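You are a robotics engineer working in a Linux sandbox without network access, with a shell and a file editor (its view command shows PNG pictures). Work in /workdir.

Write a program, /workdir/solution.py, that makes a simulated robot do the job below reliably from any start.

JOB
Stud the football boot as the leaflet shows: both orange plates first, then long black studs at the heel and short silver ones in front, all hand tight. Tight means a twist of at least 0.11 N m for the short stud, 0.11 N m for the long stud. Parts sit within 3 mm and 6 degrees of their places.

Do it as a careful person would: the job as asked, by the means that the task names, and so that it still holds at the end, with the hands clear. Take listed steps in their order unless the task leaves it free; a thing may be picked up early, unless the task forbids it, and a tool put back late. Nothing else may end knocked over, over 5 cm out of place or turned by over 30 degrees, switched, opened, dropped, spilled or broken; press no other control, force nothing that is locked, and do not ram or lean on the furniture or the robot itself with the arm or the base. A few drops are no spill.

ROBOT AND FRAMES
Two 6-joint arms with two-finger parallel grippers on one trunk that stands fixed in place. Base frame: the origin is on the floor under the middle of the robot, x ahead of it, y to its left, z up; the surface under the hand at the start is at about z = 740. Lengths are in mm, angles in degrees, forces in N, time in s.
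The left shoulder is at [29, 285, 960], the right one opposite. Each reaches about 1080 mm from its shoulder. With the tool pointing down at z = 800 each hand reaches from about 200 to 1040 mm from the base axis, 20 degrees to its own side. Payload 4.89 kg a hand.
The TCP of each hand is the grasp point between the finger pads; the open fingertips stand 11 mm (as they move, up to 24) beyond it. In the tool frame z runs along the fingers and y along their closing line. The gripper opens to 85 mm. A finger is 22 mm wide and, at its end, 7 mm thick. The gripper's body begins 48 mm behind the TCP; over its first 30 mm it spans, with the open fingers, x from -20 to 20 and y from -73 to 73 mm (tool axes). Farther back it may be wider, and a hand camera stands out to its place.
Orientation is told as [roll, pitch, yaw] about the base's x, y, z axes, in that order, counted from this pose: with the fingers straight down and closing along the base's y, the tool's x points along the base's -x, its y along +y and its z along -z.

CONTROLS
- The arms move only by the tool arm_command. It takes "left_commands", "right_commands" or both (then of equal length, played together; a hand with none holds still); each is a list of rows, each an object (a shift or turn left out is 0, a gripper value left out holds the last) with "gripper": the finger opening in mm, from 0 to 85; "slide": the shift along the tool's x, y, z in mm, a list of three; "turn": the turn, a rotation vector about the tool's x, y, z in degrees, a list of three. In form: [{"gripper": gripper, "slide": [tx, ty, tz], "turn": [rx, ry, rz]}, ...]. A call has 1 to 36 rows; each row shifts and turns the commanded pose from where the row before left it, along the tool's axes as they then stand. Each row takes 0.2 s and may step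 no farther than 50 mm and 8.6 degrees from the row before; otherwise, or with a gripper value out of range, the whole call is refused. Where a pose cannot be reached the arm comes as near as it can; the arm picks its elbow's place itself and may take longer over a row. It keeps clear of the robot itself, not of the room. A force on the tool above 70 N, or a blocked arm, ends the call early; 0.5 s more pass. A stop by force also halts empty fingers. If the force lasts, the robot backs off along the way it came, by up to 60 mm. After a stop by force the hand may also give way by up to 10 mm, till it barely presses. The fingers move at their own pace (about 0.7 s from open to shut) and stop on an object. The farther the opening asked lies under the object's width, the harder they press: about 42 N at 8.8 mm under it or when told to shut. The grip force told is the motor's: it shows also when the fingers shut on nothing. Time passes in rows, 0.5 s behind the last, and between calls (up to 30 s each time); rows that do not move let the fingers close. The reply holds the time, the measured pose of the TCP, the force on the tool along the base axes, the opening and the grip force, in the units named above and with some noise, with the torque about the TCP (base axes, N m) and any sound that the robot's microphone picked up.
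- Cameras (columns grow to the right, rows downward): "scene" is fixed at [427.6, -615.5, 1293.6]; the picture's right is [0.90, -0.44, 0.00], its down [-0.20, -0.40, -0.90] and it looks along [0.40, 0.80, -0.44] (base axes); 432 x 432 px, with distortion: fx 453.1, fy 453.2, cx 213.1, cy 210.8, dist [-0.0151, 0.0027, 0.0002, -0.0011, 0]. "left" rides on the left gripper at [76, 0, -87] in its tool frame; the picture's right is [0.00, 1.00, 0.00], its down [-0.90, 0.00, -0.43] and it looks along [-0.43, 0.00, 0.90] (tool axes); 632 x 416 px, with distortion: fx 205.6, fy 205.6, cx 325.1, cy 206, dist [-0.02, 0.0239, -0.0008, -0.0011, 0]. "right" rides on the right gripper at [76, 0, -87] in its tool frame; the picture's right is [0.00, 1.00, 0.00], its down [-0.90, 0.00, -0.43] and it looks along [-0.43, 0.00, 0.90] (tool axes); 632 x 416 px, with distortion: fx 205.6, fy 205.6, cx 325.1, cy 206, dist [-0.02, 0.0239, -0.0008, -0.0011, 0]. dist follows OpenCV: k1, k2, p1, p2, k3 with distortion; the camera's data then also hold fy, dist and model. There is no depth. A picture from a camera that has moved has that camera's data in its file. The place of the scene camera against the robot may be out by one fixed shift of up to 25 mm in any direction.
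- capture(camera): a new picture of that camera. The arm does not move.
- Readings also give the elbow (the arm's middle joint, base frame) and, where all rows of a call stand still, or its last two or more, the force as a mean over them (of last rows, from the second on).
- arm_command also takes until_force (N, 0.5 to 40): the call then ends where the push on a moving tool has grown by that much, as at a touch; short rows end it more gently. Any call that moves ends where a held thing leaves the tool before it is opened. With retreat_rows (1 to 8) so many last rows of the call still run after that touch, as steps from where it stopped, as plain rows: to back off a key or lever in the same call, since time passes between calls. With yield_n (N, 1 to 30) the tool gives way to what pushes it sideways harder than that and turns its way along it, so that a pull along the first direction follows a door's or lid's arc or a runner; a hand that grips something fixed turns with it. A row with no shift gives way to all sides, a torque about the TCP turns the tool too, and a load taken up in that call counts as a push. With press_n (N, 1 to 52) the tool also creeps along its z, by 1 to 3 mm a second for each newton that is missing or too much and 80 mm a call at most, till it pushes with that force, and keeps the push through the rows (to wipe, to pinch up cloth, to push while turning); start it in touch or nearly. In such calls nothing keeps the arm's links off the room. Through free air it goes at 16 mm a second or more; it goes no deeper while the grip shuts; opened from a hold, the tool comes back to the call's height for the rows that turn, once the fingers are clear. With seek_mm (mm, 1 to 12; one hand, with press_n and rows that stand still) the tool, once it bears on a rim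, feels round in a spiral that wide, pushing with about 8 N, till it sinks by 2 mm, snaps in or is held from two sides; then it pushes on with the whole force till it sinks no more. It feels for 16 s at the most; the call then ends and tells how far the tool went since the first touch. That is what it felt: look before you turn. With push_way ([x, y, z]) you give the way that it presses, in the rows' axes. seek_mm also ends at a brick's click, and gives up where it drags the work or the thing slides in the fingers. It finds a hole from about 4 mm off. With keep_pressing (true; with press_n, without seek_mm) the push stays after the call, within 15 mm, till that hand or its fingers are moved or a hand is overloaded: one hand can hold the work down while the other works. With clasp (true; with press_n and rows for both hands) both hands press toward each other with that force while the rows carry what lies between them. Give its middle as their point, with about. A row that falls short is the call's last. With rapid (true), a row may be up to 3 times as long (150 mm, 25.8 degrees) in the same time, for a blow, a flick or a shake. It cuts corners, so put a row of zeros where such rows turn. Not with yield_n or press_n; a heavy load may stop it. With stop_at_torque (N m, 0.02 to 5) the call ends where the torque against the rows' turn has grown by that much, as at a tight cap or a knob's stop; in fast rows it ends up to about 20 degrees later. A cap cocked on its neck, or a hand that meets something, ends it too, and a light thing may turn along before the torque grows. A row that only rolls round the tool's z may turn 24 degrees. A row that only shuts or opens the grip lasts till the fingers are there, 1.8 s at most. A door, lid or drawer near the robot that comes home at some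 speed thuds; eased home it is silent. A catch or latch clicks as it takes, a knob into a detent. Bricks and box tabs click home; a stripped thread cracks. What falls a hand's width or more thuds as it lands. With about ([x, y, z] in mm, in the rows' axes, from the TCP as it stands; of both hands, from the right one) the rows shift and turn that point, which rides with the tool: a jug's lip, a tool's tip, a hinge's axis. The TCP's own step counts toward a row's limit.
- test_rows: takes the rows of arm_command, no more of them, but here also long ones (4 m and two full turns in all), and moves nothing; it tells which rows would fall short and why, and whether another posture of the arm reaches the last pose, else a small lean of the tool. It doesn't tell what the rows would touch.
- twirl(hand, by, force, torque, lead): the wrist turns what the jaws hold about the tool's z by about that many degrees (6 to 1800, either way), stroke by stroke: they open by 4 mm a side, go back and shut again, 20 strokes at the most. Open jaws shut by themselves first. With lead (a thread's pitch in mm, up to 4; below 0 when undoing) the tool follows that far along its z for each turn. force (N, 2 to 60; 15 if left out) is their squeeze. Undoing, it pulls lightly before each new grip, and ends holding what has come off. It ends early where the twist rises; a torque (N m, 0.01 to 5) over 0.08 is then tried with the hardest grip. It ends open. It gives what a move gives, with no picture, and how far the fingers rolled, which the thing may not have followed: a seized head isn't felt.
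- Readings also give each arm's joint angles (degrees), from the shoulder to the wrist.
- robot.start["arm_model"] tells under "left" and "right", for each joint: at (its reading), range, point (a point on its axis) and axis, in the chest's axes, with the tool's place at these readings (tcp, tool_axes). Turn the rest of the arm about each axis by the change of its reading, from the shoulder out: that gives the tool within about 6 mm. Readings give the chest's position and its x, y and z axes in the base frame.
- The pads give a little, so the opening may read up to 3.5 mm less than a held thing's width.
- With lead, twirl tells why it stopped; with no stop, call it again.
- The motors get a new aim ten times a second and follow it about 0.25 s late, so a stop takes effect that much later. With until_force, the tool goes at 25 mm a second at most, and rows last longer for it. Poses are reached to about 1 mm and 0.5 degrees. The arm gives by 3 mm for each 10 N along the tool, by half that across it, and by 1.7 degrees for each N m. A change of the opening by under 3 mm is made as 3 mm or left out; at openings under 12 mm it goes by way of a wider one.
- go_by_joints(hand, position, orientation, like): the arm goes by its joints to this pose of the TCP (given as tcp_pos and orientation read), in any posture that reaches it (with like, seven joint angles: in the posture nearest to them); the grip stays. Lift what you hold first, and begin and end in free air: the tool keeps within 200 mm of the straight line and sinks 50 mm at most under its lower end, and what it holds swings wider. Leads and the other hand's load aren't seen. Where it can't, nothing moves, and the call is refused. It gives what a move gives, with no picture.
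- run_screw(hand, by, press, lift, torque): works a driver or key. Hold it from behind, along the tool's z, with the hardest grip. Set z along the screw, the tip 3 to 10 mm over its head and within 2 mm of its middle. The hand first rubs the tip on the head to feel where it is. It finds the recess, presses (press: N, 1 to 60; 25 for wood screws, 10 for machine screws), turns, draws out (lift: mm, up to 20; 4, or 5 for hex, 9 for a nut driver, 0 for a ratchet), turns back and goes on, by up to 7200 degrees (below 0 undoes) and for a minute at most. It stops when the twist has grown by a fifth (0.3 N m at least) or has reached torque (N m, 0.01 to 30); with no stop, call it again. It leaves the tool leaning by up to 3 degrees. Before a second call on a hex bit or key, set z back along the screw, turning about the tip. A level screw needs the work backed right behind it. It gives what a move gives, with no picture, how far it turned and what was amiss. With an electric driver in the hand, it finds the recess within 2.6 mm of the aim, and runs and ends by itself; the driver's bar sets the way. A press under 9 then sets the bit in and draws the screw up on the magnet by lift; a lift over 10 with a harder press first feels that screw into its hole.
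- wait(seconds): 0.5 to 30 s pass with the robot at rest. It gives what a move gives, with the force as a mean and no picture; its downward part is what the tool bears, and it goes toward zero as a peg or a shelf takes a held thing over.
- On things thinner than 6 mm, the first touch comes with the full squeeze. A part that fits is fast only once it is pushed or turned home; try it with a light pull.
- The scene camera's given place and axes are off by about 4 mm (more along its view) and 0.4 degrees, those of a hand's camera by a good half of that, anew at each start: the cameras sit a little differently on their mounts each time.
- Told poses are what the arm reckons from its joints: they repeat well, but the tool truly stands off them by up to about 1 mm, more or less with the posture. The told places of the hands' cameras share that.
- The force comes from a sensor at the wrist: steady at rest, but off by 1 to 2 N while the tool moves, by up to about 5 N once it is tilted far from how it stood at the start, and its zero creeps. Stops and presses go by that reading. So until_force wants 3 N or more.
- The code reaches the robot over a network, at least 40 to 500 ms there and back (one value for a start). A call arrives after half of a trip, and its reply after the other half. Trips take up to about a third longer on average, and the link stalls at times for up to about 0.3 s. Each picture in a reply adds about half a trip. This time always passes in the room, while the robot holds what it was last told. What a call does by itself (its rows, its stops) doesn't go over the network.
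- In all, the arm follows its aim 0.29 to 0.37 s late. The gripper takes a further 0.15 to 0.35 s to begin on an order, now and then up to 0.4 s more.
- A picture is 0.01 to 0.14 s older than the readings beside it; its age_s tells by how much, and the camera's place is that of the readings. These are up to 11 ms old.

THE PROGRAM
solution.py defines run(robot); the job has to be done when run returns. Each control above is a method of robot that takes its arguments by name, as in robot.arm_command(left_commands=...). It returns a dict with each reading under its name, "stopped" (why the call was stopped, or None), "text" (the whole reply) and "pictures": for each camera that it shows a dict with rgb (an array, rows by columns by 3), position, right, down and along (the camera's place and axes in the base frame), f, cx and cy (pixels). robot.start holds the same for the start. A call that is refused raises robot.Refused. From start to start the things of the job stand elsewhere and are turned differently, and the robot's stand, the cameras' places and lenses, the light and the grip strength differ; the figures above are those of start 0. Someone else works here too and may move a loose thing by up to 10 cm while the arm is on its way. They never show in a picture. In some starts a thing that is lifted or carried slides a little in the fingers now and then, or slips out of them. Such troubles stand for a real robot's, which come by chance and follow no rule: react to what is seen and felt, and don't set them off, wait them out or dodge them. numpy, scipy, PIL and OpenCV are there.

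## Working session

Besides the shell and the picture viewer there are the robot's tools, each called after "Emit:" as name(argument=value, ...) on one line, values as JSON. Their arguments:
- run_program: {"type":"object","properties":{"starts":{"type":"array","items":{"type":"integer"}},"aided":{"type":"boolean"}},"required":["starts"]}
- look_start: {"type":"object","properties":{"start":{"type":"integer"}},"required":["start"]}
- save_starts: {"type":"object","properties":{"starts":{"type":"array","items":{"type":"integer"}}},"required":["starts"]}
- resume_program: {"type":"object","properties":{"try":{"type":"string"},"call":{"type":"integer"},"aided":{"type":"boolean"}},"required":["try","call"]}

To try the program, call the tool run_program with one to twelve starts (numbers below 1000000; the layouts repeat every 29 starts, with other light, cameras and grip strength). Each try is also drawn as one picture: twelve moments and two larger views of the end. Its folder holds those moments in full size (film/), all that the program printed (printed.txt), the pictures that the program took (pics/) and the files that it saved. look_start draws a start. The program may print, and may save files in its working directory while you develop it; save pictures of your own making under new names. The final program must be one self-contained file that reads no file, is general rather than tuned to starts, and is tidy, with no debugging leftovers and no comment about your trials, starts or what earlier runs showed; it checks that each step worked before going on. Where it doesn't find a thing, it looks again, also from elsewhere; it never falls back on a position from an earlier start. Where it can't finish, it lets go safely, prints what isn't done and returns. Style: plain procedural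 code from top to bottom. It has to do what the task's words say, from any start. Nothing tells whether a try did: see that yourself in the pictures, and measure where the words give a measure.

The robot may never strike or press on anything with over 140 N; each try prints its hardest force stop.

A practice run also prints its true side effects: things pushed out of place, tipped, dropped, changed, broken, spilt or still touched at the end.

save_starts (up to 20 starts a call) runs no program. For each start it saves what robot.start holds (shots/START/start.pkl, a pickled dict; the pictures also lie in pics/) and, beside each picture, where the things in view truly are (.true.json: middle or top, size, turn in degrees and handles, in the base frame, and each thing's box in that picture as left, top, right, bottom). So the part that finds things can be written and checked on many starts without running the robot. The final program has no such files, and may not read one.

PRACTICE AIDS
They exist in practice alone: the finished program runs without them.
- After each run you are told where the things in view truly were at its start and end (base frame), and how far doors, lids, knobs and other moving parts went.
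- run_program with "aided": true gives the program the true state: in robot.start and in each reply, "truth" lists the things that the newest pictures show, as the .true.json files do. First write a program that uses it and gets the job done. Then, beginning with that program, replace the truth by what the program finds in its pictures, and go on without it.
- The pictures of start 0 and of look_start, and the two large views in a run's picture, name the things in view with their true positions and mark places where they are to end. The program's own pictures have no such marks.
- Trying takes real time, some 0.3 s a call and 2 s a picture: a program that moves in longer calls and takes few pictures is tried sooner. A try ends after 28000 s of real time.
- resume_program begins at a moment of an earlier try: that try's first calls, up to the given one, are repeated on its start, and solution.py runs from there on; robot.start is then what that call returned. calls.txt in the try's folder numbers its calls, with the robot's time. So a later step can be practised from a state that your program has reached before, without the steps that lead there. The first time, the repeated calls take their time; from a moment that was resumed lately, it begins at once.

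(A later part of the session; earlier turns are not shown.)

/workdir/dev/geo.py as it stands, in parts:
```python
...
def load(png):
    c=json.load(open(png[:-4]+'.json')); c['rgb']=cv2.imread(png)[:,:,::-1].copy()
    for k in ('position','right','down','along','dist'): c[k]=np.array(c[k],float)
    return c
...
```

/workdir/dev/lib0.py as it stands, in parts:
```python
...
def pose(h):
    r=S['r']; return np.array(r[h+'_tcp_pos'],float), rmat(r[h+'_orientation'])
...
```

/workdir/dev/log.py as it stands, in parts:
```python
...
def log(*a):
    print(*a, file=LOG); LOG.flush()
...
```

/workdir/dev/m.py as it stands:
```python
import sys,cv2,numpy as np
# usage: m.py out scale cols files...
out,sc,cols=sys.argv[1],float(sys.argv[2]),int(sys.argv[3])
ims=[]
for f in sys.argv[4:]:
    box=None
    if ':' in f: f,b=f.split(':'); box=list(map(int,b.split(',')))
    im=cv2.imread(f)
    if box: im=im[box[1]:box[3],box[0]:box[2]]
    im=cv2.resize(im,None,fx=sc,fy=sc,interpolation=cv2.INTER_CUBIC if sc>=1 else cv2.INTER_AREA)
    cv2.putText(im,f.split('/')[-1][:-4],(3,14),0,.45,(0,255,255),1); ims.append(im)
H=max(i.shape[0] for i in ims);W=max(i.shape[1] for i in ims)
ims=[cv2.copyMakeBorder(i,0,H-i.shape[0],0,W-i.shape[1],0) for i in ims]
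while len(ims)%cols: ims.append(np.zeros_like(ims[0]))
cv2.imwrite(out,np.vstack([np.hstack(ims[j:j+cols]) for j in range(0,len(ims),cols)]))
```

```bash
cd /workdir; cat > dev/around.sh <<'EOF'
#!/bin/bash
# usage: around.sh folder line before after
sed -n "$(($2-$3)),$(($2+$4))p" $1/log.txt | sed 's/; the commanded pose.*//; s/stopped in row/row/; s/the force on the tool changed by as much as was asked/touch/' | cut -c1-230
EOF
chmod +x dev/around.sh; dev/around.sh runs/023_start104 301 52 36
```

```text
#205 t427.3 l n2  [893.5, 46.7, 936.3] [0.2, -18.2, 47.4] F [0.8, 0.5, -0.7] T [-0.04, 0.1, 0.02] g 23.6 0.1 
#206 t429.0 l n5 {'until_force': 5.0} [893.5, 46.7, 926.4] [0.2, -18.1, 47.4] F [0.9, 0.3, -0.7] T [-0.01, 0.1, 0.04] g 23.2 0.0 
#207 t430.4 l n1  [893.7, 46.6, 926.4] [0.1, -18.2, 47.4] F [1.7, 0.0, -0.4] T [-0.05, 0.11, 0.05] g 16.8 40.0 
#208 t434.7 l n18 {'stop_at_torque': 0.2} [899.3, 59.6, 926.4] [-0.4, -18.0, -93.5] F [-3.5, -3.7, -0.2] T [-0.06, 0.18, -0.02] g 16.8 39.8 
#209 t436.9 l n1  [899.3, 59.6, 926.5] [-0.4, -18.1, -93.6] F [-0.1, -0.7, -0.3] T [0.06, 0.01, 0.01] g 23.2 0.0 
   turned 656.8 False
#210 t442.0 l n20  [895.1, 47.5, 937.4] [0.1, -18.3, 47.7] F [0.9, 0.4, -0.4] T [-0.03, 0.13, 0.02] g 23.2 0.1 
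#211 t443.1 l n2  [894.0, 47.2, 936.4] [-0.1, -17.8, 47.2] F [1.1, 0.1, -0.9] T [0.02, 0.14, 0.05] g 23.2 0.0 
#212 t444.9 l n5 {'until_force': 5.0} [893.6, 47.2, 926.2] [-0.1, -17.8, 47.2] F [0.6, 0.5, -0.2] T [-0.05, 0.08, 0.03] g 23.2 0.0 
#213 t446.2 l n1  [893.8, 47.0, 926.3] [-0.2, -17.8, 47.2] F [1.4, 0.2, -0.5] T [-0.11, 0.1, 0.04] g 16.8 39.9 
#214 t450.7 l n18 {'stop_at_torque': 0.2} [899.1, 59.2, 926.2] [-0.1, -18.5, -93.6] F [-3.1, -6.4, 0.1] T [-0.09, 0.13, -0.02] g 16.8 39.7 
#215 t452.5 l n1  [899.1, 59.2, 926.2] [-0.1, -18.4, -93.7] F [0.2, -0.6, 0.2] T [0.1, 0.05, -0.01] g 23.2 0.1 
   turned 797.8 False
#216 t457.2 l n20  [895.3, 49.3, 937.6] [-0.2, -18.3, 47.7] F [0.5, 0.7, -0.6] T [-0.06, 0.05, 0.01] g 23.2 0.1 
#217 t458.3 l n2  [894.1, 46.2, 935.6] [0.4, -18.1, 47.0] F [0.4, 1.1, -0.2] T [-0.12, 0.06, 0.0] g 23.2 0.1 
#218 t460.1 l n5 {'until_force': 5.0} [894.1, 46.3, 925.9] [0.4, -18.1, 47.0] F [1.0, 0.1, -0.4] T [0.01, 0.12, 0.04] g 23.2 0.1 
#219 t461.6 l n1  [893.8, 46.6, 926.0] [0.5, -18.1, 47.0] F [-0.4, 1.7, -0.4] T [0.01, 0.16, 0.03] g 16.8 39.6 
#220 t465.9 l n18 {'stop_at_torque': 0.2} [899.1, 59.5, 925.7] [-0.1, -18.0, -93.4] F [-3.0, -3.8, 0.0] T [0.01, 0.31, -0.05] g 16.8 39.7 
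#221 t467.7 l n1  [899.1, 59.5, 925.7] [-0.1, -18.0, -93.6] F [0.7, -0.6, -0.4] T [0.05, 0.13, -0.03] g 23.2 0.1 
   turned 938.7 False
#222 t472.5 l n20  [895.0, 47.8, 937.3] [0.2, -18.2, 47.5] F [1.0, 0.0, -0.9] T [0.03, 0.12, 0.04] g 23.2 0.0 
#223 t473.6 l n2  [894.8, 46.7, 936.6] [0.2, -18.1, 47.5] F [0.6, 0.5, -0.6] T [-0.05, 0.07, 0.01] g 23.2 0.0 
#224 t474.8 l n2  [893.7, 47.2, 935.7] [0.2, -18.1, 47.5] F [1.3, 0.5, -1.0] T [-0.03, 0.15, 0.02] g 23.2 0.1 
#225 t476.5 l n5 {'until_force': 5.0} [893.7, 47.2, 925.9] [0.2, -18.1, 47.5] F [1.2, 0.6, -0.2] T [-0.08, 0.16, 0.03] g 23.2 0.1 
#226 t477.9 l n1  [893.9, 46.9, 925.9] [0.1, -17.6, 47.5] F [3.3, -0.8, -0.6] T [-0.08, 0.14, 0.01] g 16.8 39.6 
#227 t482.6 l n18 {'stop_at_torque': 0.2} [899.1, 62.3, 933.6] [0.2, -18.2, -93.3] F [-5.1, 1.9, 10.8] T [0.07, 0.22, -0.07] g 0.0 30.2 
#228 t484.6 l n1  [899.3, 62.5, 932.2] [0.2, -18.2, -93.4] F [0.6, -0.8, 0.2] T [0.12, 0.09, -0.02] g 24.0 0.1 
   turned 1079.3 True
#229 t490.5 l n26  [903.8, 51.7, 959.3] [0.4, -11.8, 8.1] F [0.6, -0.7, -0.7] T [0.09, 0.07, 0.03] g 24.0 0.0 
#230 t491.9 l n1  [903.7, 51.7, 959.3] [0.4, -11.8, 8.1] F [0.6, -0.5, -0.7] T [0.06, 0.07, 0.02] g 0.0 32.1 
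#231 t493.0 l n2  [903.2, 53.6, 953.9] [-0.3, -11.9, 8.2] F [1.0, -0.3, -0.3] T [0.04, 0.14, 0.03] g 0.0 32.8 
#232 t494.1 l n2  [903.4, 53.5, 945.6] [-0.4, -12.0, 8.2] F [1.3, -0.2, -0.5] T [0.01, 0.17, 0.03] g 0.0 32.1 
#233 t496.2 l n7 {'until_force': 4.0} [903.1, 53.4, 936.4] [-0.3, -11.9, 8.2] F [0.8, -0.1, 0.9] T [0.06, 0.14, 0.03] g 0.0 29.7 STOP row 7 (left hand): touch
#234 t497.8 l n4 {'press_n': 45.0, 'keep_pressing': True, 'push_way': [0.2079, 0.0, 0.9781]} [902.9, 53.5, 936.2] [-0.6, -12.5, 8.3] F [-3.9, 3.0, 37.7] T [0.03, 0.53, 0.02] g 0.0 30.5 
#235 t500.3 l n9 {'press_n': 45.0, 'keep_pressing': True, 'push_way': [0.2079, 0.0, 0.9781]} [903.1, 52.1, 936.3] [-0.3, -13.4, -15.2] F [-2.1, 3.4, 46.1] T [0.11, 0.42, -0.01] g 0.0 29.6 
#236 t501.6 l n2 {'press_n': 45.0, 'keep_pressing': True, 'push_way': [0.2079, 0.0, 0.9781]} [903.2, 51.8, 936.2] [-0.2, -13.3, -20.5] F [-2.3, 2.5, 44.8] T [0.14, 0.44, 0.01] g 0.0 30.0 
#237 t502.8 l n2 {'press_n': 45.0, 'keep_pressing': True, 'push_way': [0.2079, 0.0, 0.9781]} [902.9, 51.3, 935.9] [0.1, -13.2, -25.6] F [-1.4, 2.7, 44.9] T [0.16, 0.42, 0.02] g 0.0 30.1 
#238 t503.9 l n2 {'press_n': 45.0, 'keep_pressing': True, 'push_way': [0.2079, 0.0, 0.9781]} [902.9, 50.9, 935.9] [0.0, -13.1, -30.7] F [-1.1, 2.5, 44.9] T [0.11, 0.46, 0.01] g 0.0 29.6 
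#239 t505.0 l n2 {'press_n': 45.0, 'keep_pressing': True, 'push_way': [0.2079, 0.0, 0.9781]} [902.8, 50.3, 935.9] [0.5, -13.0, -36.1] F [-2.7, 1.7, 44.3] T [0.1, 0.45, 0.02] g 0.0 30.2 
#240 t506.2 l n2 {'press_n': 45.0, 'keep_pressing': True, 'push_way': [0.2079, 0.0, 0.9781]} [902.6, 49.9, 935.8] [0.4, -12.9, -41.1] F [-1.7, 1.7, 45.5] T [0.15, 0.46, 0.0] g 0.0 29.9 
#241 t507.3 l n2 {'press_n': 45.0, 'keep_pressing': True, 'push_way': [0.2079, 0.0, 0.9781]} [902.8, 49.6, 935.9] [0.5, -12.8, -46.4] F [-2.0, 2.1, 44.7] T [0.16, 0.44, 0.01] g 0.0 30.2 
#242 t508.8 l n4  [902.9, 49.6, 937.8] [-0.3, -12.2, -46.3] F [1.1, -0.5, -0.5] T [0.06, 0.17, -0.02] g 0.0 31.8 
   twists [0.03, 0.0, 0.02, 0.03, 0.02, 0.02, 0.0, 0.01] 0.028 -0.018 proud 1.0 lean 12.0
   twist 0.011 1079.3
#243 t512.7 l n15  [889.2, 47.7, 965.9] [0.0, -18.2, 47.1] F [1.0, 0.4, -0.5] T [-0.02, 0.13, 0.03] g 0.0 31.8 
#244 t514.2 l n1  [889.2, 47.7, 965.9] [0.0, -18.2, 47.1] F [1.2, 0.5, -0.8] T [-0.02, 0.15, 0.02] g 26.8 0.1 
#245 t515.4 l n2  [893.2, 46.7, 950.7] [0.0, -18.2, 47.1] F [0.4, 0.2, -0.4] T [0.0, 0.05, 0.03] g 26.8 0.0 
#246 t516.5 l n2  [893.1, 46.6, 936.7] [0.0, -18.2, 47.1] F [0.8, 0.5, -0.4] T [-0.04, 0.11, 0.02] g 26.8 0.1 
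#247 t517.6 l n2  [893.2, 46.6, 936.8] [0.0, -18.2, 47.1] F [1.2, 0.0, -0.5] T [0.04, 0.15, 0.05] g 26.8 0.1 
#248 t519.4 l n5 {'until_force': 5.0} [894.2, 47.0, 926.6] [0.0, -18.2, 47.1] F [1.0, 0.4, -0.3] T [-0.02, 0.12, 0.04] g 26.8 0.1 
#249 t520.9 l n1  [892.7, 45.2, 933.8] [-0.3, -18.2, 47.1] F [-3.3, -1.8, 9.9] T [-0.06, 0.14, 0.01] g 0.0 30.2 
#250 t522.2 l n9  [892.9, 50.5, 957.1] [0.5, -17.4, 42.0] F [1.2, 0.5, -0.7] T [-0.03, 0.14, 0.04] g 0.0 32.2 STOP row 3 (left hand): the held thing left the tool
TROUBLE The short stud for socket 4 row 3 (left hand): the held thing left the tool
#251 t523.6 l n1  [892.9, 50.4, 957.3] [0.5, -17.4, 42.0] F [1.0, 0.4, -0.8] T [-0.02, 0.11, 0.03] g 8.0 0.0 
#252 t524.7 l n2  [892.8, 50.7, 964.5] [0.0, -17.6, 42.1] F [0.8, 0.3, -0.6] T [-0.02, 0.1, 0.02] g 8.0 0.1 
#253 t526.2 l n3  [890.1, 48.5, 964.8] [0.1, -18.1, 47.3] F [1.3, 0.5, -0.2] T [-0.04, 0.18, 0.04] g 8.0 0.0 
#254 t527.5 l n1  [890.1, 48.5, 964.9] [0.1, -18.1, 47.3] F [0.9, 0.5, -0.2] T [-0.05, 0.12, 0.03] g 26.8 0.1 
#255 t528.6 l n2  [893.8, 46.8, 949.9] [0.2, -18.1, 47.3] F [1.0, 0.4, -0.8] T [-0.02, 0.12, 0.04] g 26.8 0.0 
#256 t529.8 l n2  [893.8, 47.0, 936.2] [0.1, -18.1, 47.3] F [0.6, 0.1, -0.2] T [0.01, 0.09, 0.03] g 26.8 0.1 
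#257 t531.5 l n5 {'until_force': 5.0} [893.7, 47.1, 926.5] [0.1, -18.1, 47.3] F [0.6, 0.3, -0.2] T [-0.03, 0.09, 0.03] g 26.8 0.0 
#258 t532.8 l n1  [893.8, 47.0, 926.5] [0.1, -18.1, 47.3] F [1.6, -0.3, -0.2] T [-0.02, 0.12, 0.01] g 16.4 39.6 
#259 t537.4 l n18 {'stop_at_torque': 0.2} [899.3, 62.0, 933.2] [0.2, -18.1, -93.5] F [-3.5, 2.3, 9.8] T [0.15, 0.19, -0.04] g 0.0 29.8 
#260 t539.3 l n1  [899.4, 62.3, 932.2] [0.2, -18.0, -93.6] F [0.5, -0.8, 0.3] T [0.12, 0.09, -0.03] g 24.0 0.0 
   turned 1380.8 True
#261 t545.3 l n26  [904.1, 51.9, 959.5] [0.1, -11.9, 8.5] F [0.4, 0.2, -0.5] T [-0.03, 0.05, 0.01] g 24.0 0.1 
#262 t546.6 l n1  [903.8, 51.9, 959.3] [0.1, -11.9, 8.5] F [0.6, -0.2, -0.4] T [0.04, 0.08, 0.02] g 0.0 31.7 
#263 t547.8 l n2  [903.5, 53.4, 954.0] [0.1, -11.9, 8.0] F [1.1, -0.1, 0.1] T [0.0, 0.16, 0.02] g 0.0 32.3 
#264 t548.9 l n2  [903.5, 53.2, 945.8] [0.1, -11.9, 8.0] F [0.6, -0.4, -0.5] T [0.08, 0.08, 0.04] g 0.0 32.0 
#265 t551.2 l n7 {'until_force': 4.0} [903.6, 53.4, 936.0] [0.1, -11.9, 8.0] F [0.9, -0.8, 0.4] T [0.12, 0.11, 0.04] g 0.0 32.3 STOP row 7 (left hand): touch
#266 t552.7 l n4 {'press_n': 45.0, 'keep_pressing': True, 'push_way': [0.2079, 0.0, 0.9781]} [903.3, 53.6, 935.9] [-0.2, -12.7, 8.1] F [-2.1, 1.2, 37.1] T [0.16, 0.32, 0.01] g 0.0 29.8 
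#267 t555.4 l n9 {'press_n': 45.0, 'keep_pressing': True, 'push_way': [0.2079, 0.0, 0.9781]} [903.3, 52.0, 935.9] [0.1, -13.1, -15.4] F [-1.9, 0.5, 44.8] T [0.1, 0.38, 0.02] g 0.0 30.2 
#268 t556.5 l n2 {'press_n': 45.0, 'keep_pressing': True, 'push_way': [0.2079, 0.0, 0.9781]} [903.3, 51.7, 935.8] [0.0, -13.1, -20.5] F [-1.9, 0.9, 44.3] T [0.09, 0.45, 0.0] g 0.0 30.1 
#269 t557.7 l n2 {'press_n': 45.0, 'keep_pressing': True, 'push_way': [0.2079, 0.0, 0.9781]} [903.1, 51.1, 935.6] [0.3, -13.0, -25.7] F [-0.8, 2.3, 44.5] T [0.09, 0.46, 0.0] g 0.0 30.1 
#270 t558.8 l n2 {'press_n': 45.0, 'keep_pressing': True, 'push_way': [0.2079, 0.0, 0.9781]} [903.1, 50.7, 935.6] [0.3, -13.0, -31.0] F [-2.6, 1.3, 44.5] T [0.15, 0.44, 0.02] g 0.0 29.9 
#271 t560.0 l n2 {'press_n': 45.0, 'keep_pressing': True, 'push_way': [0.2079, 0.0, 0.9781]} [902.9, 50.3, 935.7] [0.6, -13.0, -36.2] F [-0.3, -2.2, 44.0] T [0.12, 0.4, 0.03] g 0.0 29.7 
#272 t561.1 l n2 {'press_n': 45.0, 'keep_pressing': True, 'push_way': [0.2079, 0.0, 0.9781]} [902.7, 49.9, 935.7] [0.5, -12.9, -41.5] F [0.7, -1.5, 44.4] T [0.15, 0.35, 0.05] g 0.0 29.8 
#273 t562.2 l n2 {'press_n': 45.0, 'keep_pressing': True, 'push_way': [0.2079, 0.0, 0.9781]} [902.8, 49.4, 935.5] [0.6, -13.0, -46.8] F [0.3, -1.7, 44.7] T [0.14, 0.41, 0.02] g 0.0 30.2 
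#274 t563.8 l n4  [901.9, 49.9, 937.8] [0.1, -11.9, -46.7] F [1.0, -0.5, -0.8] T [0.04, 0.14, -0.02] g 0.0 32.3 
   twists [0.02, 0.02, 0.0, 0.01, 0.02, 0.02, 0.05, 0.02] 0.038 -0.018 proud 0.6 lean 12.0
   twist 0.009 1380.8
#275 t567.6 l n15  [889.8, 48.0, 965.5] [0.1, -17.7, 47.2] F [0.7, 0.4, -0.5] T [-0.01, 0.08, 0.03] g 0.0 32.2 
#276 t569.2 l n1  [889.7, 48.1, 965.7] [0.1, -17.7, 47.2] F [1.0, 0.2, -0.6] T [0.02, 0.12, 0.04] g 26.8 0.0 
#277 t570.3 l n2  [894.0, 45.9, 950.7] [0.1, -17.7, 47.2] F [0.7, 0.0, -0.3] T [0.03, 0.1, 0.05] g 26.8 0.1 
#278 t571.4 l n2  [894.3, 46.6, 936.7] [0.1, -17.7, 47.2] F [0.5, 0.1, -0.2] T [0.0, 0.06, 0.02] g 26.8 0.0 
#279 t573.2 l n5 {'until_force': 5.0} [894.6, 46.7, 926.3] [0.1, -17.7, 47.2] F [0.9, 0.3, -0.7] T [-0.01, 0.11, 0.04] g 26.8 0.0 
#280 t574.9 l n1  [892.6, 45.1, 933.5] [-0.1, -18.0, 47.3] F [-3.0, -0.6, 11.2] T [0.05, 0.2, 0.06] g 0.0 29.9 
#281 t576.1 l n9  [893.4, 50.4, 958.4] [0.2, -17.2, 42.3] F [0.9, 0.5, -1.0] T [-0.04, 0.1, 0.02] g 0.0 32.1 STOP row 3 (left hand): the held thing left the tool
TROUBLE The short stud for socket 4 row 3 (left hand): the held thing left the tool
#282 t577.5 l n1  [893.5, 50.6, 958.4] [0.2, -17.2, 42.3] F [0.8, 0.3, -1.4] T [0.0, 0.07, 0.02] g 8.0 0.1 
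```

```bash
cd /workdir; grep -n "TROUBLE" runs/023_start101/log.txt | cut -c1-150; for n in $(grep -n "fell short" runs/023_start101/log.txt | cut -d: -f1); do dev/around.sh runs/023_start101 $n 5 0; echo; done; ls runs/023_start104 | head; sed -n 100,108p runs/023_start104/calls.txt
```

```text
50:TROUBLE The forefoot plate stopped in row 8 (left hand): the held thing left the tool; the commanded pose is now the measured one
73:TROUBLE The forefoot plate stopped in row 7 (left hand): the held thing left the tool; the commanded pose is now the measured one
128:TROUBLE The heel plate stopped in row 10 (left hand): the held thing left the tool; the commanded pose is now the measured one
282:TROUBLE The short stud for socket 4 stopped in row 14 (right hand): the held thing left the tool; the commanded pose is now the measured one
346:TROUBLE The short stud for socket 4 stopped in row 17 (right hand): the held thing left the tool; the commanded pose is now the measured one
516:TROUBLE The short stud for socket 4 the arm fell short
542:TROUBLE The short stud for socket 4 the arm fell short
553:TROUBLE The short stud for socket 4 the arm fell short
568:TROUBLE The short stud for socket 4 stopped in row 3 (left hand): the held thing left the tool; the commanded pose is now the measured one
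601:TROUBLE The short stud for socket 5 stopped in row 8 (right hand): the held thing left the tool; the commanded pose is now the measured one
#423 t887.4 l n1  [859.8, 12.6, 926.3] [0.1, -11.9, 52.3] F [1.1, -0.5, 1.1] T [-0.05, 0.08, 0.02] g 16.8 26.0 
#424 t892.1 l n20 {'stop_at_torque': 0.2} [863.4, 22.9, 934.1] [0.6, -11.6, -104.4] F [-2.6, 2.6, 13.7] T [0.16, -0.03, 0.0] g 0.0 16.1 
#425 t893.9 l n1  [863.1, 22.5, 933.6] [0.6, -11.6, -104.5] F [0.1, -0.5, 0.0] T [0.06, 0.02, 0.0] g 24.0 0.0 
   turned 718.9 True
#426 t900.3 l n28  [870.5, 17.7, 956.8] [-0.1, -5.7, 5.9] F [0.7, -0.3, 0.8] T [0.0, 0.14, 0.01] g 24.0 0.0 
TROUBLE The short stud for socket 4 the arm fell short

#445 t942.1 l n1  [860.1, 12.9, 926.1] [0.4, -11.6, 52.1] F [-0.1, 0.3, 1.2] T [0.07, 0.23, 0.04] g 16.4 26.2 
#446 t946.9 l n20 {'stop_at_torque': 0.2} [863.5, 22.2, 933.3] [-0.1, -12.4, -103.9] F [-4.0, 2.3, 13.2] T [0.03, 0.08, 0.0] g 0.0 15.8 
#447 t948.7 l n1  [863.7, 22.3, 932.8] [-0.1, -12.4, -104.0] F [0.1, -0.3, 0.5] T [0.04, 0.04, -0.02] g 24.0 0.0 
   turned 1188.0 True
#448 t955.0 l n28  [870.5, 17.0, 957.8] [0.3, -5.9, 5.6] F [0.5, -0.3, 0.6] T [0.01, 0.1, 0.01] g 24.0 0.1 
TROUBLE The short stud for socket 4 the arm fell short

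#454 t964.1 l n1  [860.2, 13.4, 925.3] [0.0, -11.8, 52.1] F [1.6, 0.2, 1.3] T [-0.07, 0.26, 0.05] g 16.8 25.9 
#455 t968.8 l n20 {'stop_at_torque': 0.2} [864.0, 23.6, 932.6] [0.4, -12.3, -104.5] F [0.8, 0.8, 13.0] T [-0.1, 0.1, 0.0] g 0.0 15.9 
#456 t970.6 l n1  [864.0, 23.7, 932.7] [0.5, -12.4, -104.7] F [-0.1, -0.1, 0.9] T [0.02, -0.01, 0.01] g 24.0 0.1 
   turned 1344.8 True
#457 t977.0 l n28  [870.1, 16.6, 957.8] [0.7, -5.9, 5.8] F [0.9, -0.5, 0.2] T [0.05, 0.13, 0.01] g 24.0 0.0 
TROUBLE The short stud for socket 4 the arm fell short

calls.txt
film
film.png
log.txt
pics
printed.txt
solution.py
v_004.pkl
v_004.png
v_007.pkl
100 190.4 s arm_command
101 193.7 s arm_command
102 195.2 s arm_command
103 197.0 s arm_command
104 203.6 s arm_command
105 208.6 s arm_command
106 210.3 s arm_command
107 211.4 s arm_command
108 212.6 s arm_command
```

```bash
cd /workdir; grep -n "TROUBLE" runs/023_start99/log.txt | cut -c1-150 | head -5; n=$(grep -n "TROUBLE" runs/023_start99/log.txt | head -1 | cut -d: -f1); dev/around.sh runs/023_start99 $n 16 22
```

```text
283:TROUBLE The short stud for socket 5 stopped in row 6 (right hand): the arm was blocked (forearm on something outside); the commanded pose is now t
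294:TROUBLE The short stud for socket 5 stopped in row 7 (right hand): the arm was blocked; the commanded pose is now the measured one
304:TROUBLE The short stud for socket 5 stopped in row 6 (right hand): the arm was blocked (forearm on something outside); the commanded pose is now t
414:TROUBLE The short stud for socket 6 stopped in row 7 (right hand): the arm was blocked; the commanded pose is now the measured one
425:TROUBLE The short stud for socket 6 stopped in row 6 (right hand): the arm was blocked (forearm on something outside); the commanded pose is now t
#222 t448.9 l n2 {'press_n': 45.0, 'keep_pressing': True, 'push_way': [0.0, 0.0, 1.0]} [864.0, 229.1, 934.0] [0.0, -0.9, -11.4] F [-5.6, -1.4, 45.9] T [-0.05, 0.34, 0.27] g 0.0 33.9 
#223 t450.0 l n2 {'press_n': 45.0, 'keep_pressing': True, 'push_way': [0.0, 0.0, 1.0]} [864.1, 229.1, 934.0] [-0.1, -0.8, -16.6] F [-5.0, -1.6, 46.2] T [-0.08, 0.34, 0.28] g 0.0 33.8 
#224 t451.1 l n2 {'press_n': 45.0, 'keep_pressing': True, 'push_way': [0.0, 0.0, 1.0]} [864.0, 229.0, 934.0] [0.2, -0.9, -21.6] F [-6.5, -1.9, 44.9] T [0.04, 0.34, 0.19] g 0.0 34.0 
#225 t452.2 l n2 {'press_n': 45.0, 'keep_pressing': True, 'push_way': [0.0, 0.0, 1.0]} [864.1, 228.9, 934.0] [0.2, -0.8, -27.1] F [-5.7, -1.5, 46.4] T [-0.08, 0.34, 0.27] g 0.0 33.2 
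#226 t453.7 l n4  [864.0, 230.0, 939.3] [-0.3, -0.1, -27.2] F [0.8, -0.4, -0.3] T [0.05, 0.13, 0.02] g 0.0 35.5 
   twists [0.04, 0.26, 0.12, 0.24, 0.26, 0.27, 0.18, 0.26] 0.03 0.02 proud 0.2 lean 0.0
   twist 0.237 1533.7
#227 t458.4 l n20  [500.5, 399.3, 1080.5] [0.3, 0.0, -0.1] F [1.1, -0.7, 0.1] T [0.07, 0.17, 0.0] g 0.0 35.7 
#228 t462.0 r n15  [776.3, 30.7, 1000.5] [0.3, -0.2, 23.1] F [-0.3, -0.4, 0.0] T [-0.01, -0.04, 0.02] g 50.4 0.1 
#229 t463.5 r n1  [776.2, 30.6, 1000.8] [0.3, -0.2, 23.1] F [-0.3, -0.1, 0.1] T [-0.05, -0.05, 0.02] g 85.0 0.0 
#230 t464.6 r n2  [776.2, 30.7, 1000.8] [0.3, -0.2, 23.1] F [-0.3, -0.3, 0.0] T [-0.02, -0.04, 0.02] g 85.0 0.0 
#231 capture right
   spots [(51, 'l', [926.0, -94.0, 768.0]), (45, 'l', [861.0, -60.0, 768.0]), (38, 's', [918.0, -49.0, 768.0]), (34, 's', [907.0, 108.0, 750.0]), (22, 'l', [738.0, 430.0, 768.0])]
#232 t469.8 r n17  [898.2, -74.3, 965.7] [0.0, 15.3, -89.8] F [0.2, -0.4, 0.3] T [-0.01, 0.03, 0.01] g 85.0 0.1 
#233 t471.2 r n1  [898.5, -74.6, 966.2] [0.1, 15.3, -89.8] F [-0.1, 0.0, -0.2] T [-0.05, -0.02, -0.01] g 50.4 0.0 
#234 t473.0 r n8  [910.9, -71.1, 893.6] [0.0, 15.3, -89.7] F [0.3, -0.4, 0.4] T [-0.02, 0.05, 0.04] g 50.4 0.1 STOP row 6 (right hand): the arm was blocked (forearm on something outside)
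TROUBLE The short stud for socket 5 row 6 (right hand): the arm was blocked (forearm on something outside)
#235 t474.3 l n1  [500.1, 399.6, 1080.9] [0.4, 0.1, -0.1] F [0.8, 0.0, -0.1] T [-0.04, 0.14, 0.01] g 8.0 0.1 
#236 t475.9 r n5  [899.3, -75.0, 964.8] [-0.2, 14.9, -89.9] F [0.0, 0.0, 0.3] T [-0.08, -0.04, 0.0] g 50.4 0.0 
#237 t480.0 r n17  [777.1, 29.1, 1000.2] [-0.3, 0.2, 22.9] F [-0.3, -0.3, -0.1] T [0.02, -0.03, 0.02] g 50.4 0.0 
#238 t481.5 r n1  [776.5, 29.8, 1000.3] [-0.2, 0.2, 23.3] F [0.4, 0.1, 0.0] T [-0.04, 0.06, 0.02] g 85.0 0.2 
#239 t482.5 r n2  [776.5, 29.8, 1000.3] [-0.2, 0.2, 23.3] F [0.1, 0.1, 0.1] T [-0.03, 0.01, 0.02] g 85.0 0.1 
#240 capture right
   spots [(51, 'l', [924.0, -94.0, 768.0]), (46, 'l', [861.0, -60.0, 768.0]), (40, 's', [918.0, -48.0, 768.0]), (35, 's', [909.0, 108.0, 750.0])]
#241 t487.8 r n17  [898.4, -74.1, 965.3] [-0.2, 15.0, -89.6] F [-0.2, -0.1, 0.6] T [-0.05, -0.05, 0.0] g 85.0 0.1 
#242 t489.2 r n1  [898.5, -74.2, 964.8] [-0.2, 15.0, -89.6] F [0.2, 0.2, 0.4] T [-0.09, 0.0, 0.01] g 50.4 0.0 
#243 t491.0 r n8  [911.6, -69.5, 886.6] [-0.3, 15.0, -89.5] F [-0.5, 0.1, 0.4] T [-0.06, -0.07, 0.01] g 50.4 0.0 STOP row 7 (right hand): the arm was blocked
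TROUBLE The short stud for socket 5 row 7 (right hand): the arm was blocked
#244 t492.9 r n6  [898.9, -74.2, 965.9] [0.2, 15.1, -89.8] F [-0.2, -0.3, -0.3] T [0.0, -0.04, 0.01] g 50.4 0.2 
#245 t497.0 r n17  [776.9, 29.8, 1001.0] [0.2, 0.2, 23.0] F [0.0, -0.3, 0.0] T [0.01, 0.01, 0.0] g 50.4 0.0 
#246 t498.4 r n1  [776.9, 29.9, 1001.1] [0.2, 0.2, 23.0] F [-0.2, -0.2, 0.0] T [0.0, -0.02, -0.01] g 85.0 0.1 
#247 t499.5 r n2  [776.9, 29.9, 1001.1] [0.2, 0.2, 23.0] F [-0.1, -0.2, -0.1] T [-0.01, -0.01, 0.0] g 85.0 0.0 
#248 capture right
   spots [(51, 'l', [926.0, -94.0, 768.0]), (46, 'l', [861.0, -60.0, 768.0]), (39, 's', [918.0, -48.0, 768.0]), (34, 's', [909.0, 108.0, 750.0]), (22, 'l', [741.0, 430.0, 768.0])]
#249 t504.9 r n17  [898.8, -74.2, 966.2] [0.0, 15.1, -89.6] F [-0.3, -0.1, 0.5] T [-0.04, -0.04, 0.0] g 85.0 0.1 
#250 t506.3 r n1  [898.9, -74.3, 966.2] [-0.1, 15.0, -89.6] F [0.0, -0.2, 0.4] T [-0.02, -0.01, 0.0] g 50.4 0.0 
#251 t508.1 r n8  [911.3, -70.7, 894.2] [-0.1, 15.0, -89.6] F [0.2, -0.1, 0.6] T [-0.07, 0.02, 0.01] g 50.4 0.1 STOP row 6 (right hand): the arm was blocked (forearm on something outside)
TROUBLE The short stud for socket 5 row 6 (right hand): the arm was blocked (forearm on something outside)
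#252 t509.9 r n5  [898.8, -73.5, 965.0] [-0.1, 15.0, -89.6] F [-0.1, 0.2, 0.5] T [-0.11, 0.01, 0.01] g 50.4 0.0 
```

View /workdir/runs/023_start99/film.png

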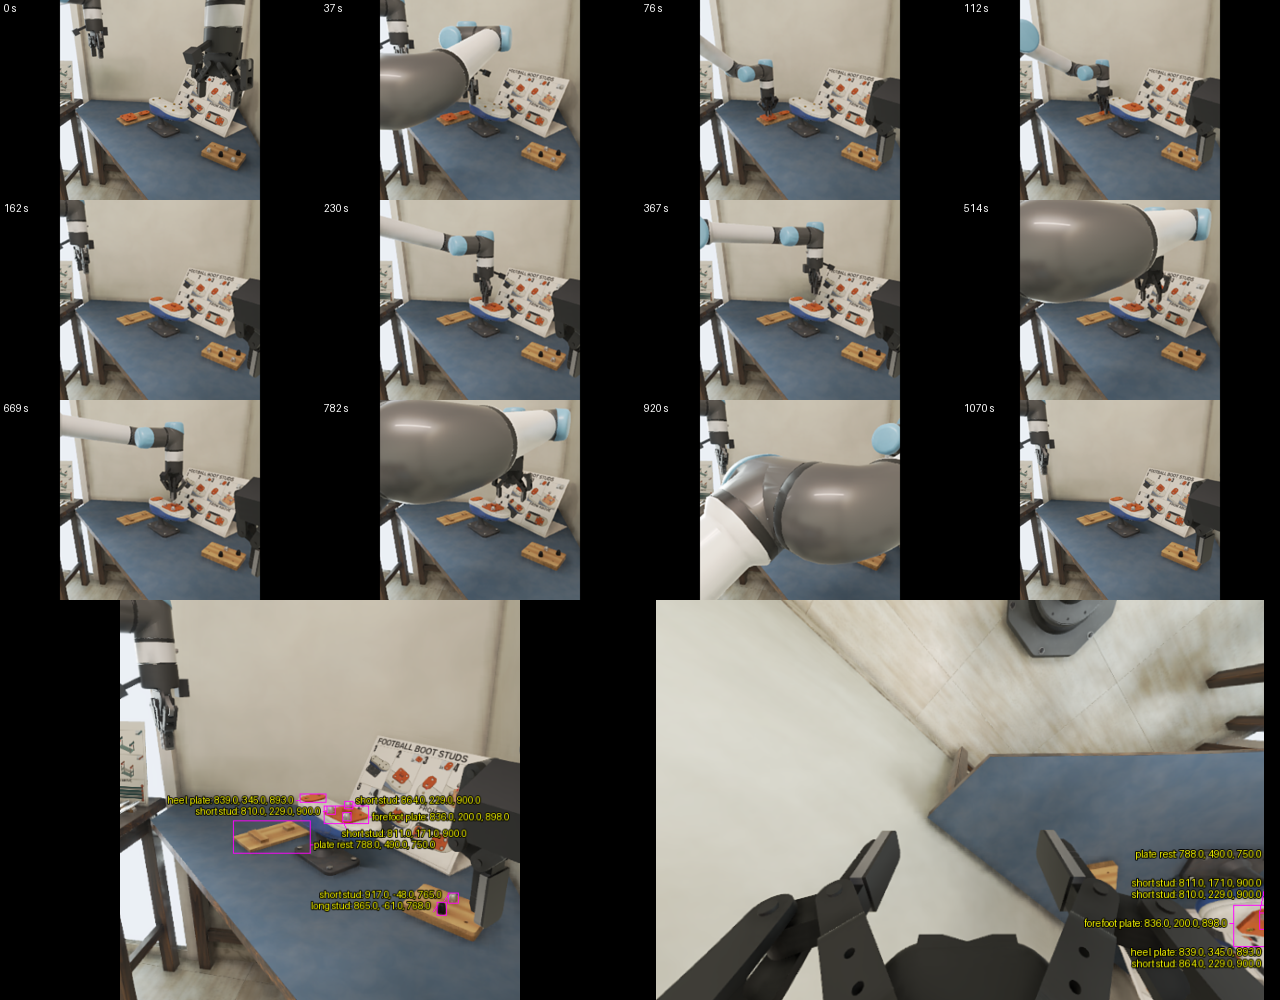

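```bash
cd /workdir; ls runs/023_start99/pics | head -5; ls runs/023_start99/film; cat runs/023_start99/pics/000_scene.json | head -40; python3 - <<'EOF'
import pickle,glob
for n in (4,231,240,248):
    r=pickle.load(open('/workdir/runs/023_start99/v_%03d.pkl'%n,'rb'))
    print(n,{k:v for k,v in r['reply'].items() if 'right' in k})
print(r['state']['arms'])
EOF
grep -n "blocked" runs/023_start99/log.txt | grep -v TROUBLE | cut -c1-120
```

```text
000_left.json
000_left.png
000_right.json
000_right.png
000_scene.json
00_0s.png
01_37s.png
02_76s.png
03_112s.png
04_162s.png
05_230s.png
06_367s.png
07_514s.png
08_669s.png
09_782s.png
10_920s.png
11_1070s.png
{"position": [281.7, -476.8, 1216.5], "right": [0.8186, -0.5743, 0.0], "down": [-0.1835, -0.2616, -0.9476], "along": [0.5442, 0.7757, -0.3195], "f": 427.2, "cx": 213.1, "cy": 210.8, "fy": 427.3, "dist": [-0.0151, 0.0027, 0.0002, -0.0011, 0], "model": "radial", "age_s": 0.033}4 {'right_tcp_pos': [499.8, -398.7, 1080.4], 'right_orientation': [0.0, 0.0, 0.0], 'right_ft_force': [0.5, 0.2, 0.1], 'right_mean force': [0.42, 0.15, 0.35], 'right_ft_torque': [-0.06, 0.06, -0.01], 'right_finger_gap': 85.0, 'right_grasp_force': 0.1, 'right_joint angles': [-15.0, -9.2, 0.0, 107.6, 98.3, 90.0, -15.0], 'right_elbow': [-4.2, -396.0, 1379.2]}
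231 {'right_tcp_pos': [776.2, 30.7, 1000.8], 'right_orientation': [0.3, -0.2, 23.1], 'right_ft_force': [-0.3, -0.3, 0.0], 'right_mean force': [-0.11, -0.19, 0.12], 'right_ft_torque': [-0.02, -0.04, 0.02], 'right_finger_gap': 85.0, 'right_grasp_force': 0.0, 'right_joint angles': [23.0, 54.0, 0.0, 31.3, 85.5, 89.7, -0.1], 'right_elbow': [374.0, -279.0, 1210.1], "right joints allow a turn about the tool's z of": [170.0, -170.0]}
240 {'right_tcp_pos': [776.5, 29.8, 1000.3], 'right_orientation': [-0.2, 0.2, 23.3], 'right_ft_force': [0.1, 0.1, 0.1], 'right_mean force': [0.13, -0.04, 0.01], 'right_ft_torque': [-0.03, 0.01, 0.02], 'right_finger_gap': 85.0, 'right_grasp_force': 0.1, 'right_joint angles': [23.1, 54.4, 0.0, 30.4, 84.6, 90.2, -0.3], 'right_elbow': [375.1, -278.0, 1206.9], "right joints allow a turn about the tool's z of": [170.0, -170.0]}
248 {'right_tcp_pos': [776.9, 29.9, 1001.1], 'right_orientation': [0.2, 0.2, 23.0], 'right_ft_force': [-0.1, -0.2, -0.1], 'right_mean force': [-0.07, -0.28, -0.02], 'right_ft_torque': [-0.01, -0.01, 0.0], 'right_finger_gap': 85.0, 'right_grasp_force': 0.0, 'right_joint angles': [22.9, 54.5, 0.0, 30.2, 84.5, 89.8, -0.1], 'right_elbow': [376.0, -278.9, 1206.9], "right joints allow a turn about the tool's z of": [170.0, -170.0]}
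{'left': {'shoulder': array([ 59.9, 420. , 960. ]), 'offset': np.float64(-133.93325999999996), 'length': np.float64(817.0569616896266), 'wrist': np.float64(100.04043117749815), 'hand': np.float64(242.05290999999997)}, 'right': {'shoulder': array([  59.9, -420. ,  960. ]), 'offset': np.float64(133.9099), 'length': np.float64(816.9524164129571), 'wrist': np.float64(99.99816183958895), 'hand': np.float64(242.06431)}}
282:#234 t473.0 r n8  [910.9, -71.1, 893.6] [0.0, 15.3, -89.7] F [0.3, -0.4, 0.4] T [-0.02, 0.05, 0.04] g 50.4 0.1 STOP 
293:#243 t491.0 r n8  [911.6, -69.5, 886.6] [-0.3, 15.0, -89.5] F [-0.5, 0.1, 0.4] T [-0.06, -0.07, 0.01] g 50.4 0.0 STO
303:#251 t508.1 r n8  [911.3, -70.7, 894.2] [-0.1, 15.0, -89.6] F [0.2, -0.1, 0.6] T [-0.07, 0.02, 0.01] g 50.4 0.1 STOP
413:#344 t704.3 r n8  [911.2, -71.5, 888.9] [0.0, 15.1, -89.8] F [0.0, -0.4, 0.4] T [-0.03, -0.01, 0.04] g 50.4 0.0 STOP
424:#353 t723.6 r n8  [901.6, -61.9, 892.5] [-0.3, 15.2, -89.6] F [-0.1, -0.5, 0.1] T [0.02, -0.04, 0.0] g 50.4 0.1 STOP
434:#361 t740.1 r n8  [908.9, -71.7, 901.1] [-0.5, 15.1, -89.8] F [-0.5, 0.0, 0.3] T [-0.06, -0.09, -0.01] g 50.4 0.0 ST
444:#369 t756.6 r n8  [909.7, -69.9, 889.3] [-0.6, 15.1, -89.6] F [-0.5, 0.2, 0.0] T [-0.05, -0.07, 0.0] g 50.4 0.0 STOP
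454:#377 t773.4 r n8  [911.8, -71.1, 895.7] [0.1, 15.1, -89.9] F [-0.6, -0.4, 0.2] T [0.02, -0.09, 0.0] g 50.4 0.1 STOP 
464:#385 t790.3 r n8  [912.7, -69.3, 887.8] [-0.1, 15.0, -89.8] F [-0.4, -0.2, 0.5] T [-0.05, -0.06, 0.01] g 50.4 0.0 ST
474:#393 t807.0 r n8  [909.6, -72.2, 908.3] [-0.1, 15.2, -89.6] F [-0.1, -0.3, 0.5] T [-0.02, -0.04, 0.03] g 50.4 0.1 ST
484:#401 t823.5 r n8  [907.5, -72.4, 911.3] [-0.3, 15.4, -89.4] F [-0.1, -0.6, 0.4] T [0.01, -0.02, 0.01] g 50.4 0.1 STO
494:#409 t840.1 r n8  [908.2, -73.2, 905.3] [-0.4, 14.8, -90.1] F [-0.4, -0.5, -0.1] T [0.02, -0.07, -0.02] g 50.0 0.1 S
504:#417 t856.9 r n8  [911.9, -70.0, 885.0] [-0.1, 15.1, -89.5] F [-0.1, -0.1, 0.3] T [-0.04, -0.07, 0.0] g 50.0 0.0 STO
506:#418 t858.0 r n6  [909.8, -73.2, 906.9] [-0.1, 15.1, -90.1] F [-0.4, -0.3, 0.7] T [-0.06, -0.08, 0.02] g 50.0 0.1 ST
513:#423 t871.1 r n17  [894.4, -82.2, 976.6] [0.6, 14.6, -88.2] F [0.1, -0.1, -0.2] T [-0.02, -0.02, 0.0] g 85.0 0.0 STO
519:#427 t881.9 r n17  [886.7, -85.4, 974.3] [0.4, 13.7, -83.5] F [0.1, -0.1, 0.3] T [-0.03, -0.02, 0.02] g 85.0 0.1 STO
525:#431 t891.5 r n17  [886.9, -97.6, 970.7] [0.0, 12.8, -77.0] F [-0.4, 0.1, 0.0] T [-0.08, -0.09, -0.01] g 85.0 0.2 ST
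531:#435 t901.0 r n17  [886.5, -97.5, 971.2] [-0.2, 12.9, -77.4] F [-0.3, -0.1, 0.1] T [-0.04, -0.05, 0.0] g 85.0 0.1 ST
537:#439 t910.6 r n17  [886.3, -96.4, 970.1] [0.0, 13.1, -76.0] F [0.1, -0.5, 0.3] T [-0.02, -0.01, 0.0] g 85.0 0.1 STOP
543:#443 t920.2 r n17  [886.3, -98.1, 969.7] [-0.2, 12.7, -76.9] F [-0.5, -0.2, 0.3] T [-0.05, -0.08, -0.01] g 85.0 0.0 
549:#447 t929.6 r n17  [887.3, -98.1, 970.9] [0.0, 12.7, -77.1] F [-0.5, 0.0, 0.0] T [-0.05, -0.09, -0.01] g 85.0 0.1 ST
555:#451 t940.1 r n17  [886.5, -83.9, 973.3] [0.2, 14.3, -84.7] F [-0.1, -0.6, -0.1] T [0.05, -0.03, 0.0] g 85.0 0.1 STO
561:#455 t950.7 r n17  [886.8, -86.0, 972.2] [0.1, 13.6, -84.2] F [0.0, 0.0, 0.0] T [-0.06, -0.02, 0.0] g 85.0 0.0 STOP 
567:#459 t961.5 r n17  [886.5, -84.3, 974.3] [0.4, 14.0, -84.0] F [0.1, -0.4, -0.2] T [0.02, 0.0, 0.01] g 85.0 0.0 STOP 
573:#463 t972.1 r n17  [886.9, -85.1, 973.6] [0.2, 13.7, -84.2] F [-0.2, -0.3, -0.3] T [-0.01, -0.02, -0.01] g 85.0 0.2 
579:#467 t981.9 r n17  [886.4, -96.7, 970.6] [-0.1, 13.1, -77.3] F [-0.3, -0.2, 0.3] T [-0.04, -0.03, 0.0] g 85.0 0.1 ST
585:#471 t992.4 r n17  [886.2, -83.8, 971.3] [-0.2, 13.9, -84.0] F [0.0, -0.6, 0.0] T [0.03, -0.01, 0.02] g 85.0 0.0 STO
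591:#475 t1003.2 r n17  [888.5, -84.7, 973.0] [0.3, 13.8, -85.1] F [0.0, -0.8, -0.1] T [0.05, -0.03, 0.01] g 85.0 0.0 ST
597:#479 t1013.1 r n17  [886.4, -96.8, 970.7] [-0.1, 12.9, -76.3] F [-0.5, 0.1, 0.1] T [-0.09, -0.07, 0.0] g 85.0 0.0 ST
603:#483 t1023.6 r n17  [887.9, -84.4, 972.9] [0.3, 13.9, -84.8] F [0.2, -0.9, -0.3] T [0.06, 0.01, 0.02] g 85.0 0.1 STO
609:#487 t1034.1 r n17  [892.3, -84.1, 974.0] [0.4, 14.3, -87.6] F [0.1, -0.7, -0.1] T [0.03, 0.04, -0.01] g 85.0 0.1 ST
615:#491 t1045.2 r n17  [884.6, -85.6, 972.6] [0.3, 13.7, -82.2] F [-0.5, 0.0, 0.2] T [-0.06, -0.09, -0.03] g 85.0 0.1 S
621:#495 t1055.9 r n17  [888.1, -84.3, 972.8] [0.2, 13.8, -84.8] F [0.0, -0.5, 0.0] T [0.0, -0.01, 0.01] g 85.0 0.1 STOP
627:#499 t1066.5 r n17  [886.3, -85.4, 972.4] [0.0, 13.8, -83.5] F [0.3, 0.1, -0.1] T [-0.09, 0.04, 0.02] g 85.0 0.1 STO
```

```bash
cd /workdir; python3 dev/m.py v/a.png 1 2 runs/023_start99/pics/000_right.png runs/023_start99/v_231.png runs/023_start99/pics/000_left.png runs/023_start99/v_004.png runs/023_start99/pics/000_scene.png runs/023_start99/film/07_514s.png
```

```text
(no output)
```

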